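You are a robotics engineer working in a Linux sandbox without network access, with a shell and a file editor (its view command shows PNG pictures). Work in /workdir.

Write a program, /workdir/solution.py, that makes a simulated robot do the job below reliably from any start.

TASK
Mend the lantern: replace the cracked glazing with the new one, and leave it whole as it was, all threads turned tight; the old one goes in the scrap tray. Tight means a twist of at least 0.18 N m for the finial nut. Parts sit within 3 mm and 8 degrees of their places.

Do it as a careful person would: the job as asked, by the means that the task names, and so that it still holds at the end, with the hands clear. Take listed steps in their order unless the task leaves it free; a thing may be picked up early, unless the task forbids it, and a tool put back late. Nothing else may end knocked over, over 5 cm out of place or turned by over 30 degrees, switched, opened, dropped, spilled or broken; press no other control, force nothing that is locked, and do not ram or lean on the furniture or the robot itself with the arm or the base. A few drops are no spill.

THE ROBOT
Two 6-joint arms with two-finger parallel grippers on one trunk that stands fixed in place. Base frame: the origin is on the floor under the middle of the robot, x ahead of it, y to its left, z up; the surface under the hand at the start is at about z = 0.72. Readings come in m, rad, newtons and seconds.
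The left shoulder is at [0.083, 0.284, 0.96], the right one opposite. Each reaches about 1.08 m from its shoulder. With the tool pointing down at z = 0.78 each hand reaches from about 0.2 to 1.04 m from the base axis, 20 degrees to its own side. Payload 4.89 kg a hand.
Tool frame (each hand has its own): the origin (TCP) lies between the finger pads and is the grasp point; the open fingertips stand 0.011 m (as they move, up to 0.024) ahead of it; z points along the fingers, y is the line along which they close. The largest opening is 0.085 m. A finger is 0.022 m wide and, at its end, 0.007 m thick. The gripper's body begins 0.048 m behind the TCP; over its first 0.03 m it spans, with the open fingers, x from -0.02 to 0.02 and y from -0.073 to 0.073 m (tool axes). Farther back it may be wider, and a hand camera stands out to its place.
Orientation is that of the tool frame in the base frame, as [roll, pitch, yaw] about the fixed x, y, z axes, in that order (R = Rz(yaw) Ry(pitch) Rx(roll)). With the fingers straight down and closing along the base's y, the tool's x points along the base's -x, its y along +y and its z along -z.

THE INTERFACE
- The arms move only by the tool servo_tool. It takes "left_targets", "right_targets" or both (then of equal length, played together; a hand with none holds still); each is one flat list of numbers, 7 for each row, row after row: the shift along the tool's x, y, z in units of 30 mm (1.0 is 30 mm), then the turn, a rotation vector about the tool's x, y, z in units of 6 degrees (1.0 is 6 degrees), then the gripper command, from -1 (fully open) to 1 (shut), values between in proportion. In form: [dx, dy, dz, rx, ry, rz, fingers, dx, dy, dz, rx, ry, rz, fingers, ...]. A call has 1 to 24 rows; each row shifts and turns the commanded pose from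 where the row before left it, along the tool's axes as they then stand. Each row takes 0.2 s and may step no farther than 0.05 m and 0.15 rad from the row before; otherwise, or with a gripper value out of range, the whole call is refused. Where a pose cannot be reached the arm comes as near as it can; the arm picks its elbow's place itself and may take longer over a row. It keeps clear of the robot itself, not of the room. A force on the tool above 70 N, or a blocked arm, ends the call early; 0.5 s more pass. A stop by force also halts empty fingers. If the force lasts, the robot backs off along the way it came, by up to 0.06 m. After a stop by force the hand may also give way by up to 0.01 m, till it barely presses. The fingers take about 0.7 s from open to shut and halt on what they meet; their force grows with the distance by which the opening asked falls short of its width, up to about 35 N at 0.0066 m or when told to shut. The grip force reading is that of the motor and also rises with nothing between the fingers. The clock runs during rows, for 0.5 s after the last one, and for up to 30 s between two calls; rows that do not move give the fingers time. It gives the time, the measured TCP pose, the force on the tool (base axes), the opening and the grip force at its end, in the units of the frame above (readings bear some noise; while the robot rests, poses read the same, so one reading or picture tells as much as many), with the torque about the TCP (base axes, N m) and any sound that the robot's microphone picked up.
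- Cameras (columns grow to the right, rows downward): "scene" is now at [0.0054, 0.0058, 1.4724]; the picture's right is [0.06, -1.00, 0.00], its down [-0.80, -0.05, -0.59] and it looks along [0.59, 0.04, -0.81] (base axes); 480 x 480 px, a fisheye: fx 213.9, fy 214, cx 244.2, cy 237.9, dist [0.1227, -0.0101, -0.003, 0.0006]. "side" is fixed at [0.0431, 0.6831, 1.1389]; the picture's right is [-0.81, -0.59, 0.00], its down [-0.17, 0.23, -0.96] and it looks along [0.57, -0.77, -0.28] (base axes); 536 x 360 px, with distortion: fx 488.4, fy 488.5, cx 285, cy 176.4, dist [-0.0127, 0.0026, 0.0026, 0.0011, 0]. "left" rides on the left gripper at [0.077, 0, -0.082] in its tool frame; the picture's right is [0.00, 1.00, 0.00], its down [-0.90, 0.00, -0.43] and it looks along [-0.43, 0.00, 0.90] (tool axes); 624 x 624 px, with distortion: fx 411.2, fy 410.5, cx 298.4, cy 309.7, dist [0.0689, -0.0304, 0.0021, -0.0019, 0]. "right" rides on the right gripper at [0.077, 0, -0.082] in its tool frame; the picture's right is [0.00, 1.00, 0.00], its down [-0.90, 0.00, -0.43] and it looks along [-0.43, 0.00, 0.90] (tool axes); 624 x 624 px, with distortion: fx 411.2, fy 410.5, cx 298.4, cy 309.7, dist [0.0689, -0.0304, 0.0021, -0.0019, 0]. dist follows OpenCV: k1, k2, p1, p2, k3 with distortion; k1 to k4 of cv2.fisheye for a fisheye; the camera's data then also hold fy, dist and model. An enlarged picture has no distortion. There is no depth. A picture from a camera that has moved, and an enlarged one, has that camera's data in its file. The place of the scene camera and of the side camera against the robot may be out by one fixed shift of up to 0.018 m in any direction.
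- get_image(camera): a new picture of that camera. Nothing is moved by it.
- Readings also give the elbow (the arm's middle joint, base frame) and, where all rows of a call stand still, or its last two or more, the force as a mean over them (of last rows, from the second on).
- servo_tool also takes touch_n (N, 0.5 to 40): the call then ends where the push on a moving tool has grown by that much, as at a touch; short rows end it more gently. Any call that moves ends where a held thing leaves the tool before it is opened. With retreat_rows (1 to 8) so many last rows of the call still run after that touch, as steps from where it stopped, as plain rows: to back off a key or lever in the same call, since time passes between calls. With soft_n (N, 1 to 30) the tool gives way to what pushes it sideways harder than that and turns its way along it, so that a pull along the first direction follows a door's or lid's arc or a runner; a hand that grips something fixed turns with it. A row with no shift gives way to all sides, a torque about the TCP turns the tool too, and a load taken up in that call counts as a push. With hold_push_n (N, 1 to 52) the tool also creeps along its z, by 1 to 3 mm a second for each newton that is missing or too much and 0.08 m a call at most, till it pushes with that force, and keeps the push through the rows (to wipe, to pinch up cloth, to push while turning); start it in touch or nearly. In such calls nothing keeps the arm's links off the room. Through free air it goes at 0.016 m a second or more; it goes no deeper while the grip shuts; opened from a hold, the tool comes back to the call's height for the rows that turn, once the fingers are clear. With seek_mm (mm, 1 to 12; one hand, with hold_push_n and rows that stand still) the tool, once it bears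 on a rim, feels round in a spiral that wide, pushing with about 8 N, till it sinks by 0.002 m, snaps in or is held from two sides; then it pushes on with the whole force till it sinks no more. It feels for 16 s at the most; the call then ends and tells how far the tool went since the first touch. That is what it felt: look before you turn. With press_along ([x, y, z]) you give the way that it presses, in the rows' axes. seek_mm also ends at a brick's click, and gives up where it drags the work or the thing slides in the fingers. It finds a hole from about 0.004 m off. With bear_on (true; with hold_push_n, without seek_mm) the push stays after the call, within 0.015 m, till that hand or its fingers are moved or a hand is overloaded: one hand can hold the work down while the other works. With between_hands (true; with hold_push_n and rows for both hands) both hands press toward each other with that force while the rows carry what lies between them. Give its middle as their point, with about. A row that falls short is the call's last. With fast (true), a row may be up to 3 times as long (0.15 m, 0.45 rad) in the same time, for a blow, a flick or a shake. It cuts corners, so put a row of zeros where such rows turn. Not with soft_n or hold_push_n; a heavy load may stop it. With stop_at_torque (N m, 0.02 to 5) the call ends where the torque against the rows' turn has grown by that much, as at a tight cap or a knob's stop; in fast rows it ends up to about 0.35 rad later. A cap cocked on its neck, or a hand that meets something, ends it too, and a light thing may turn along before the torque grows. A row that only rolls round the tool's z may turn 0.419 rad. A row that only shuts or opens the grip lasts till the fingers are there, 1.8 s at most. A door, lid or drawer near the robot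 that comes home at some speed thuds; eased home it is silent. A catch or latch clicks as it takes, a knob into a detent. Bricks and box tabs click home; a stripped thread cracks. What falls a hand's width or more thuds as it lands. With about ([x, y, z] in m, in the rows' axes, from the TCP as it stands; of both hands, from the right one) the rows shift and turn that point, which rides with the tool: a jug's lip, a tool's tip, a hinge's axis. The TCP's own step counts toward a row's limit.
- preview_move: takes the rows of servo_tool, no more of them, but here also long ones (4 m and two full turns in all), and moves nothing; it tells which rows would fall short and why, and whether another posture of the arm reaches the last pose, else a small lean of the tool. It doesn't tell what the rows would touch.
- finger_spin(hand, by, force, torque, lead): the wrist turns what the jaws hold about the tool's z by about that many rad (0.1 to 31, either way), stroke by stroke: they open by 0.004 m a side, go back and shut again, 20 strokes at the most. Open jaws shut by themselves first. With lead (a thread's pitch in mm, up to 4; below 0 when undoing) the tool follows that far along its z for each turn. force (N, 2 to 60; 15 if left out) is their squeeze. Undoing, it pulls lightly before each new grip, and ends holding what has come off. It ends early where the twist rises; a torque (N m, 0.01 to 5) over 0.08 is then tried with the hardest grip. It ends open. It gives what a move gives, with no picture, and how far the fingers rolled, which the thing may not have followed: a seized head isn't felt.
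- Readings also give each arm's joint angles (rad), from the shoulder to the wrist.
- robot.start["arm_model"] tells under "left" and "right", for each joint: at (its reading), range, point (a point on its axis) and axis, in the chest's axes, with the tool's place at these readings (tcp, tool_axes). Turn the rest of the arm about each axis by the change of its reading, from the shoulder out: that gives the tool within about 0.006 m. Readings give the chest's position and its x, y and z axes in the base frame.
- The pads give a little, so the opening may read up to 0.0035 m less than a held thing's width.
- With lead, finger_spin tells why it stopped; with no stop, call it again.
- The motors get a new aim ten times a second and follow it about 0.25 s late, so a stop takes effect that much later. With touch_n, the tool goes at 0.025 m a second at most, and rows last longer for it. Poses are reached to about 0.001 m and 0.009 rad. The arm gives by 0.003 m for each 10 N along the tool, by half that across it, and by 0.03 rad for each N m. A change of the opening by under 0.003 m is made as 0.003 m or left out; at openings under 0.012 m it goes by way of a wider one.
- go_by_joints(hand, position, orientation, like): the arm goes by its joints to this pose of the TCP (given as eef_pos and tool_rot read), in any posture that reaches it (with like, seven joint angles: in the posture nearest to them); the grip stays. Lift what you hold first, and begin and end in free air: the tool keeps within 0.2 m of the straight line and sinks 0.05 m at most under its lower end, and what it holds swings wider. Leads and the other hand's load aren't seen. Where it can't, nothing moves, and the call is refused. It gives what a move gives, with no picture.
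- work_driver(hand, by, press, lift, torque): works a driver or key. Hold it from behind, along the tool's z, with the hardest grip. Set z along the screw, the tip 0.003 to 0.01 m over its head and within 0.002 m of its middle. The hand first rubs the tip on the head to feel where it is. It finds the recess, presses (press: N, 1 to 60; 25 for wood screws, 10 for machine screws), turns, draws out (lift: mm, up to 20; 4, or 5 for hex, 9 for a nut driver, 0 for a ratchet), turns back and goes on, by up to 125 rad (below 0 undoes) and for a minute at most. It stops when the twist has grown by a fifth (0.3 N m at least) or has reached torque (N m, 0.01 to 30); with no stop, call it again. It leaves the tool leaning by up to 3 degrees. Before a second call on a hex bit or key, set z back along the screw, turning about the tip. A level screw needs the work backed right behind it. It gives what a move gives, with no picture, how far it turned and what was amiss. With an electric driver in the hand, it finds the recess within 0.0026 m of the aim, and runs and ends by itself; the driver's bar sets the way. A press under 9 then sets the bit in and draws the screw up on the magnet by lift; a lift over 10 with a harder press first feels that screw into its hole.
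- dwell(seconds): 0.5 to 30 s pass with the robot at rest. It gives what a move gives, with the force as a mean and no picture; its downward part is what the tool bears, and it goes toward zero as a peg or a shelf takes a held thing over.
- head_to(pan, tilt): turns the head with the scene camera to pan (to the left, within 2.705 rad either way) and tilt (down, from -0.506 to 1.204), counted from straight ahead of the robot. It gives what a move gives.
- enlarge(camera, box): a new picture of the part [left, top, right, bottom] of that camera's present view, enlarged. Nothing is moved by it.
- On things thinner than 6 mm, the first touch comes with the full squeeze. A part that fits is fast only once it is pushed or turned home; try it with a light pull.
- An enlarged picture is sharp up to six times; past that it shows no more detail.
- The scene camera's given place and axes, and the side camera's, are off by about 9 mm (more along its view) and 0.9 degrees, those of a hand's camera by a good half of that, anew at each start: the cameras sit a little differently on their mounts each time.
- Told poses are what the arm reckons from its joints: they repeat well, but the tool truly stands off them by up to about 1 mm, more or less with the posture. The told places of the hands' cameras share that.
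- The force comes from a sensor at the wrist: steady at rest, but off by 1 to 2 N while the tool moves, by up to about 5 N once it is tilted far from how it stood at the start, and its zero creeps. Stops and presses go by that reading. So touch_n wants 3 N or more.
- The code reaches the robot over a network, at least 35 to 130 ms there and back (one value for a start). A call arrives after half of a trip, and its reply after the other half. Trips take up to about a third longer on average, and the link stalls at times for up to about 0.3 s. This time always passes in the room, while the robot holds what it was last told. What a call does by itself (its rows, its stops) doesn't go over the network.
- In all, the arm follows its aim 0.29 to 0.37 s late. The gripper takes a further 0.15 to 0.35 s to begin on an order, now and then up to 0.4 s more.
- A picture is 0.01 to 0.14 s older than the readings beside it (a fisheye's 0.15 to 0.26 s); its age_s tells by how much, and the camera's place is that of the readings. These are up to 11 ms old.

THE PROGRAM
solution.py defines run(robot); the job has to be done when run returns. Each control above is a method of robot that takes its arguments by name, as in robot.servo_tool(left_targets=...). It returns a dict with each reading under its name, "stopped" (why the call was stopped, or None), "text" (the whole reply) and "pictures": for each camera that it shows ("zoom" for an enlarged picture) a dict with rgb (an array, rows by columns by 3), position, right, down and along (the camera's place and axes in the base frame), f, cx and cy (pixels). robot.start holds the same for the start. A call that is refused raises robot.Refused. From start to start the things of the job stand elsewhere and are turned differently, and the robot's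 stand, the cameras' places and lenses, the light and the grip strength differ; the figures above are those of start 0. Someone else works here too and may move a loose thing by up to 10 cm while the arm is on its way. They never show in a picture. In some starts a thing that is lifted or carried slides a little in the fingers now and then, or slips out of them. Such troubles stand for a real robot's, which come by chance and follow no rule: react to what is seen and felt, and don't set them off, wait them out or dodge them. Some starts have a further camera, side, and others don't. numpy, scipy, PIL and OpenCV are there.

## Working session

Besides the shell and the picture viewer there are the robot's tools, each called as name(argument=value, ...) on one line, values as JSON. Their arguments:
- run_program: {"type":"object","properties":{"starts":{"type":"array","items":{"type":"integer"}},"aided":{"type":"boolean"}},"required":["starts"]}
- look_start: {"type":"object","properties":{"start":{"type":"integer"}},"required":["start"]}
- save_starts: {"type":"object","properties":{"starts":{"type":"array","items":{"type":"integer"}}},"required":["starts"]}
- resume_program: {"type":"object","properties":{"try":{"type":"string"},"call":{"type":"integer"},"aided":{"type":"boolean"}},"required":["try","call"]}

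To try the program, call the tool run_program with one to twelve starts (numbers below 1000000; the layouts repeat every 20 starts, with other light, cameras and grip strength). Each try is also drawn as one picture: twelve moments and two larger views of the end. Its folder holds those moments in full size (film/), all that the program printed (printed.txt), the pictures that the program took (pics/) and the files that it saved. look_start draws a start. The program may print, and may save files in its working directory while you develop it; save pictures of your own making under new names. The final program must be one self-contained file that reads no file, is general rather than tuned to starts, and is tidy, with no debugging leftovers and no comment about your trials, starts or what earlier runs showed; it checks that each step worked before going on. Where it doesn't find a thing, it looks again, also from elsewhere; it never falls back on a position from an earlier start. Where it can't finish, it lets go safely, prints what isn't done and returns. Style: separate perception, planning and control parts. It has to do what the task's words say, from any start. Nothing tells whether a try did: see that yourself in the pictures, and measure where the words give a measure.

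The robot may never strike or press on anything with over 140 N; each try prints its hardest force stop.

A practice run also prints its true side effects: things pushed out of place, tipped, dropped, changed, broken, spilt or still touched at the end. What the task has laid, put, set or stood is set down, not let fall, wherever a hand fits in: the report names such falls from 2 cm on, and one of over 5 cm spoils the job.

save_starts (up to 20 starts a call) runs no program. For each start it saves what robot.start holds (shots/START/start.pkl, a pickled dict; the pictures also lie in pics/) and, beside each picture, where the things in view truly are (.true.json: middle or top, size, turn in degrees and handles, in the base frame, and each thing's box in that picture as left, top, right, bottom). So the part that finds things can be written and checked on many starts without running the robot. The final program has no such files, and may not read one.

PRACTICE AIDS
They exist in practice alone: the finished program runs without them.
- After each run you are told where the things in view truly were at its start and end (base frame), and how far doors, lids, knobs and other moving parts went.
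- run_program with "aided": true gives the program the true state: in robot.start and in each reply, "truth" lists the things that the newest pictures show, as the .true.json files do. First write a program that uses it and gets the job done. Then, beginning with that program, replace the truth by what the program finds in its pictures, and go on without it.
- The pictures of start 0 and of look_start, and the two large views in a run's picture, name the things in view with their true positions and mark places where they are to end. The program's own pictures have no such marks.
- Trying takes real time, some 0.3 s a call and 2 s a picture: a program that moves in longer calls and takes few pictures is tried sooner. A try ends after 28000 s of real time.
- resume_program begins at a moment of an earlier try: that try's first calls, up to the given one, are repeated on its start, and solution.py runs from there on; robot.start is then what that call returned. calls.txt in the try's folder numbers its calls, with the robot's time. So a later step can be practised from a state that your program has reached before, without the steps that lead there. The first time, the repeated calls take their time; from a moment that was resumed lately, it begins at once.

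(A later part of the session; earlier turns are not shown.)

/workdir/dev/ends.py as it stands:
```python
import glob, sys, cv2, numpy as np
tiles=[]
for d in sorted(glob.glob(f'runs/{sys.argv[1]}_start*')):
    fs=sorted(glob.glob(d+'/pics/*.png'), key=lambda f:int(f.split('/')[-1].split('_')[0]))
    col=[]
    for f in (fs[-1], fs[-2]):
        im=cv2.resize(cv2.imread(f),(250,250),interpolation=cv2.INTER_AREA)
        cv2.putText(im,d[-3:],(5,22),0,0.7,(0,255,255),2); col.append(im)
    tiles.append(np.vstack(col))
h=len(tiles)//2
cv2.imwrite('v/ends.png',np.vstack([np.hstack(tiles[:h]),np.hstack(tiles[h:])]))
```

View /workdir/v/m612.png

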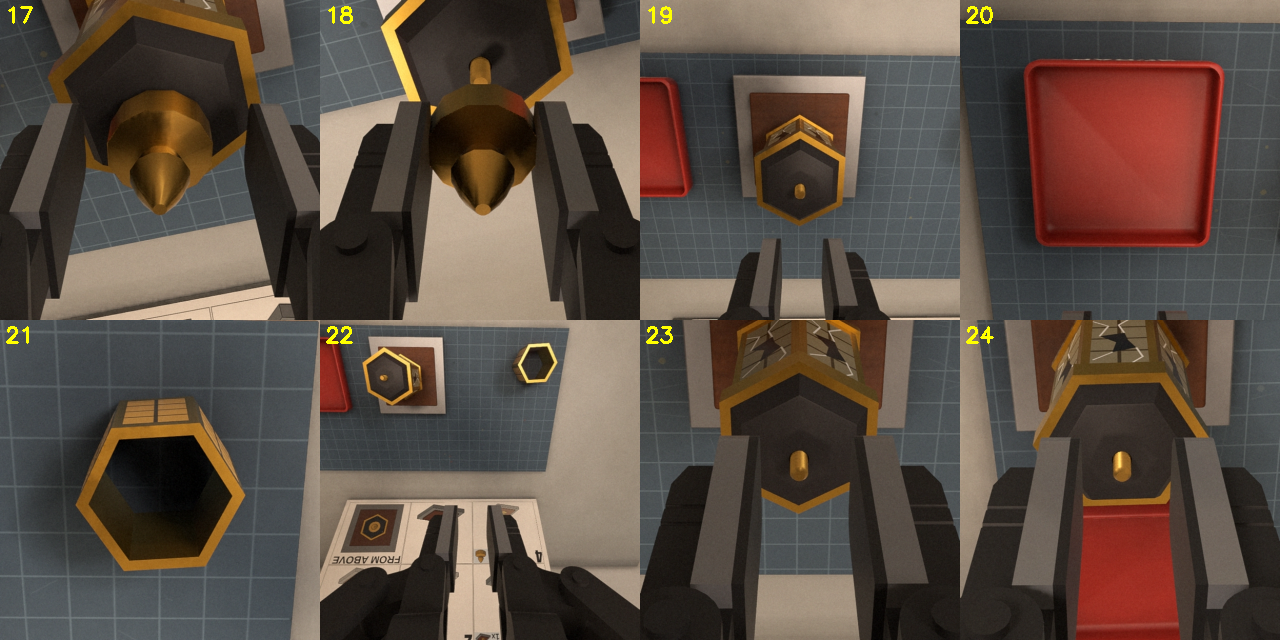

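```bash
cd /workdir; python3 dev/ends.py 034; md5sum solution.py dev/final_c.py runs/034_start619/solution.py; grep -nE "truth|open\(['\"]|pickle|json|imwrite|imread|trial|TODO|debug|start [0-9]" solution.py; grep -nE "^(import|from) " solution.py; grep -n "print(" solution.py; awk 'length>100' solution.py | wc -l; python3 -m py_compile solution.py && echo compiles; cat runs/034_start*/printed.txt | grep -c slipped; grep -l slipped runs/034_start*/printed.txt; cat runs/02[56]_start*/printed.txt runs/03[23]_start*/printed.txt runs/017_start*/printed.txt | grep -c "is mended"
```

```text
b486baa0ef5ce22c9f8bf4251ff05a46  solution.py
b486baa0ef5ce22c9f8bf4251ff05a46  dev/final_c.py
b486baa0ef5ce22c9f8bf4251ff05a46  runs/034_start619/solution.py
9:import functools
10:import itertools
11:from collections import namedtuple
12:from dataclasses import dataclass
14:import cv2
15:import numpy as np
16:from scipy.optimize import least_squares
17:from scipy.spatial.distance import cdist
18:from scipy.spatial.transform import Rotation
1287:        print(f"Trouble: {trouble}.")
1719:            print(f"Giving up: {trouble}.")
1720:            print("Not done: " + "; ".join(name for name, _ in steps[number:]) + ".")
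1722:    print(f"The lantern is mended; its nut stood a twist of {job.nut_twist:.2f} N m.")
0
compiles
7
runs/034_start612/printed.txt
runs/034_start613/printed.txt
runs/034_start614/printed.txt
runs/034_start617/printed.txt
46
```

View /workdir/v/ends.png

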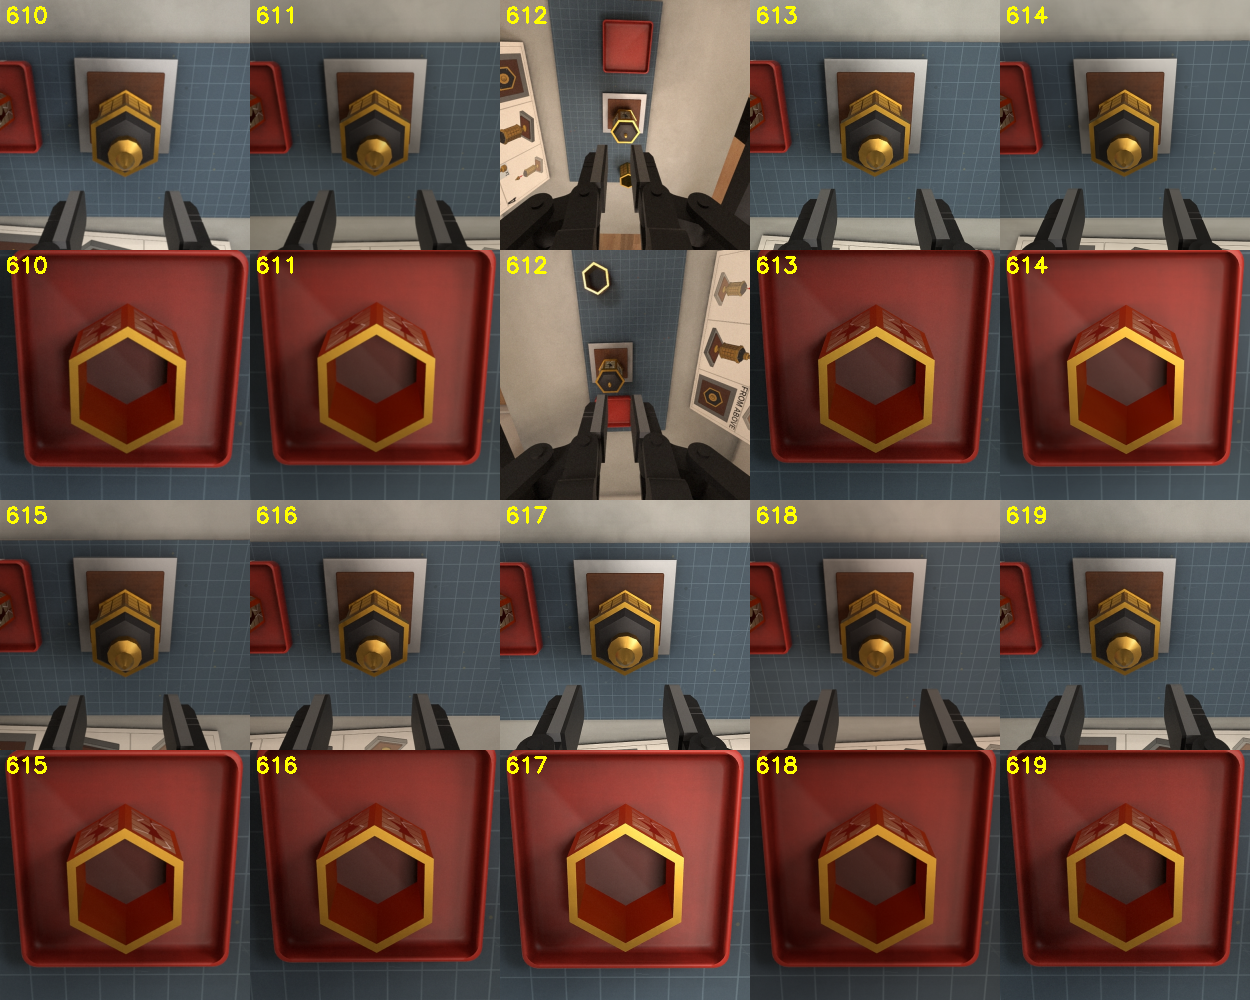

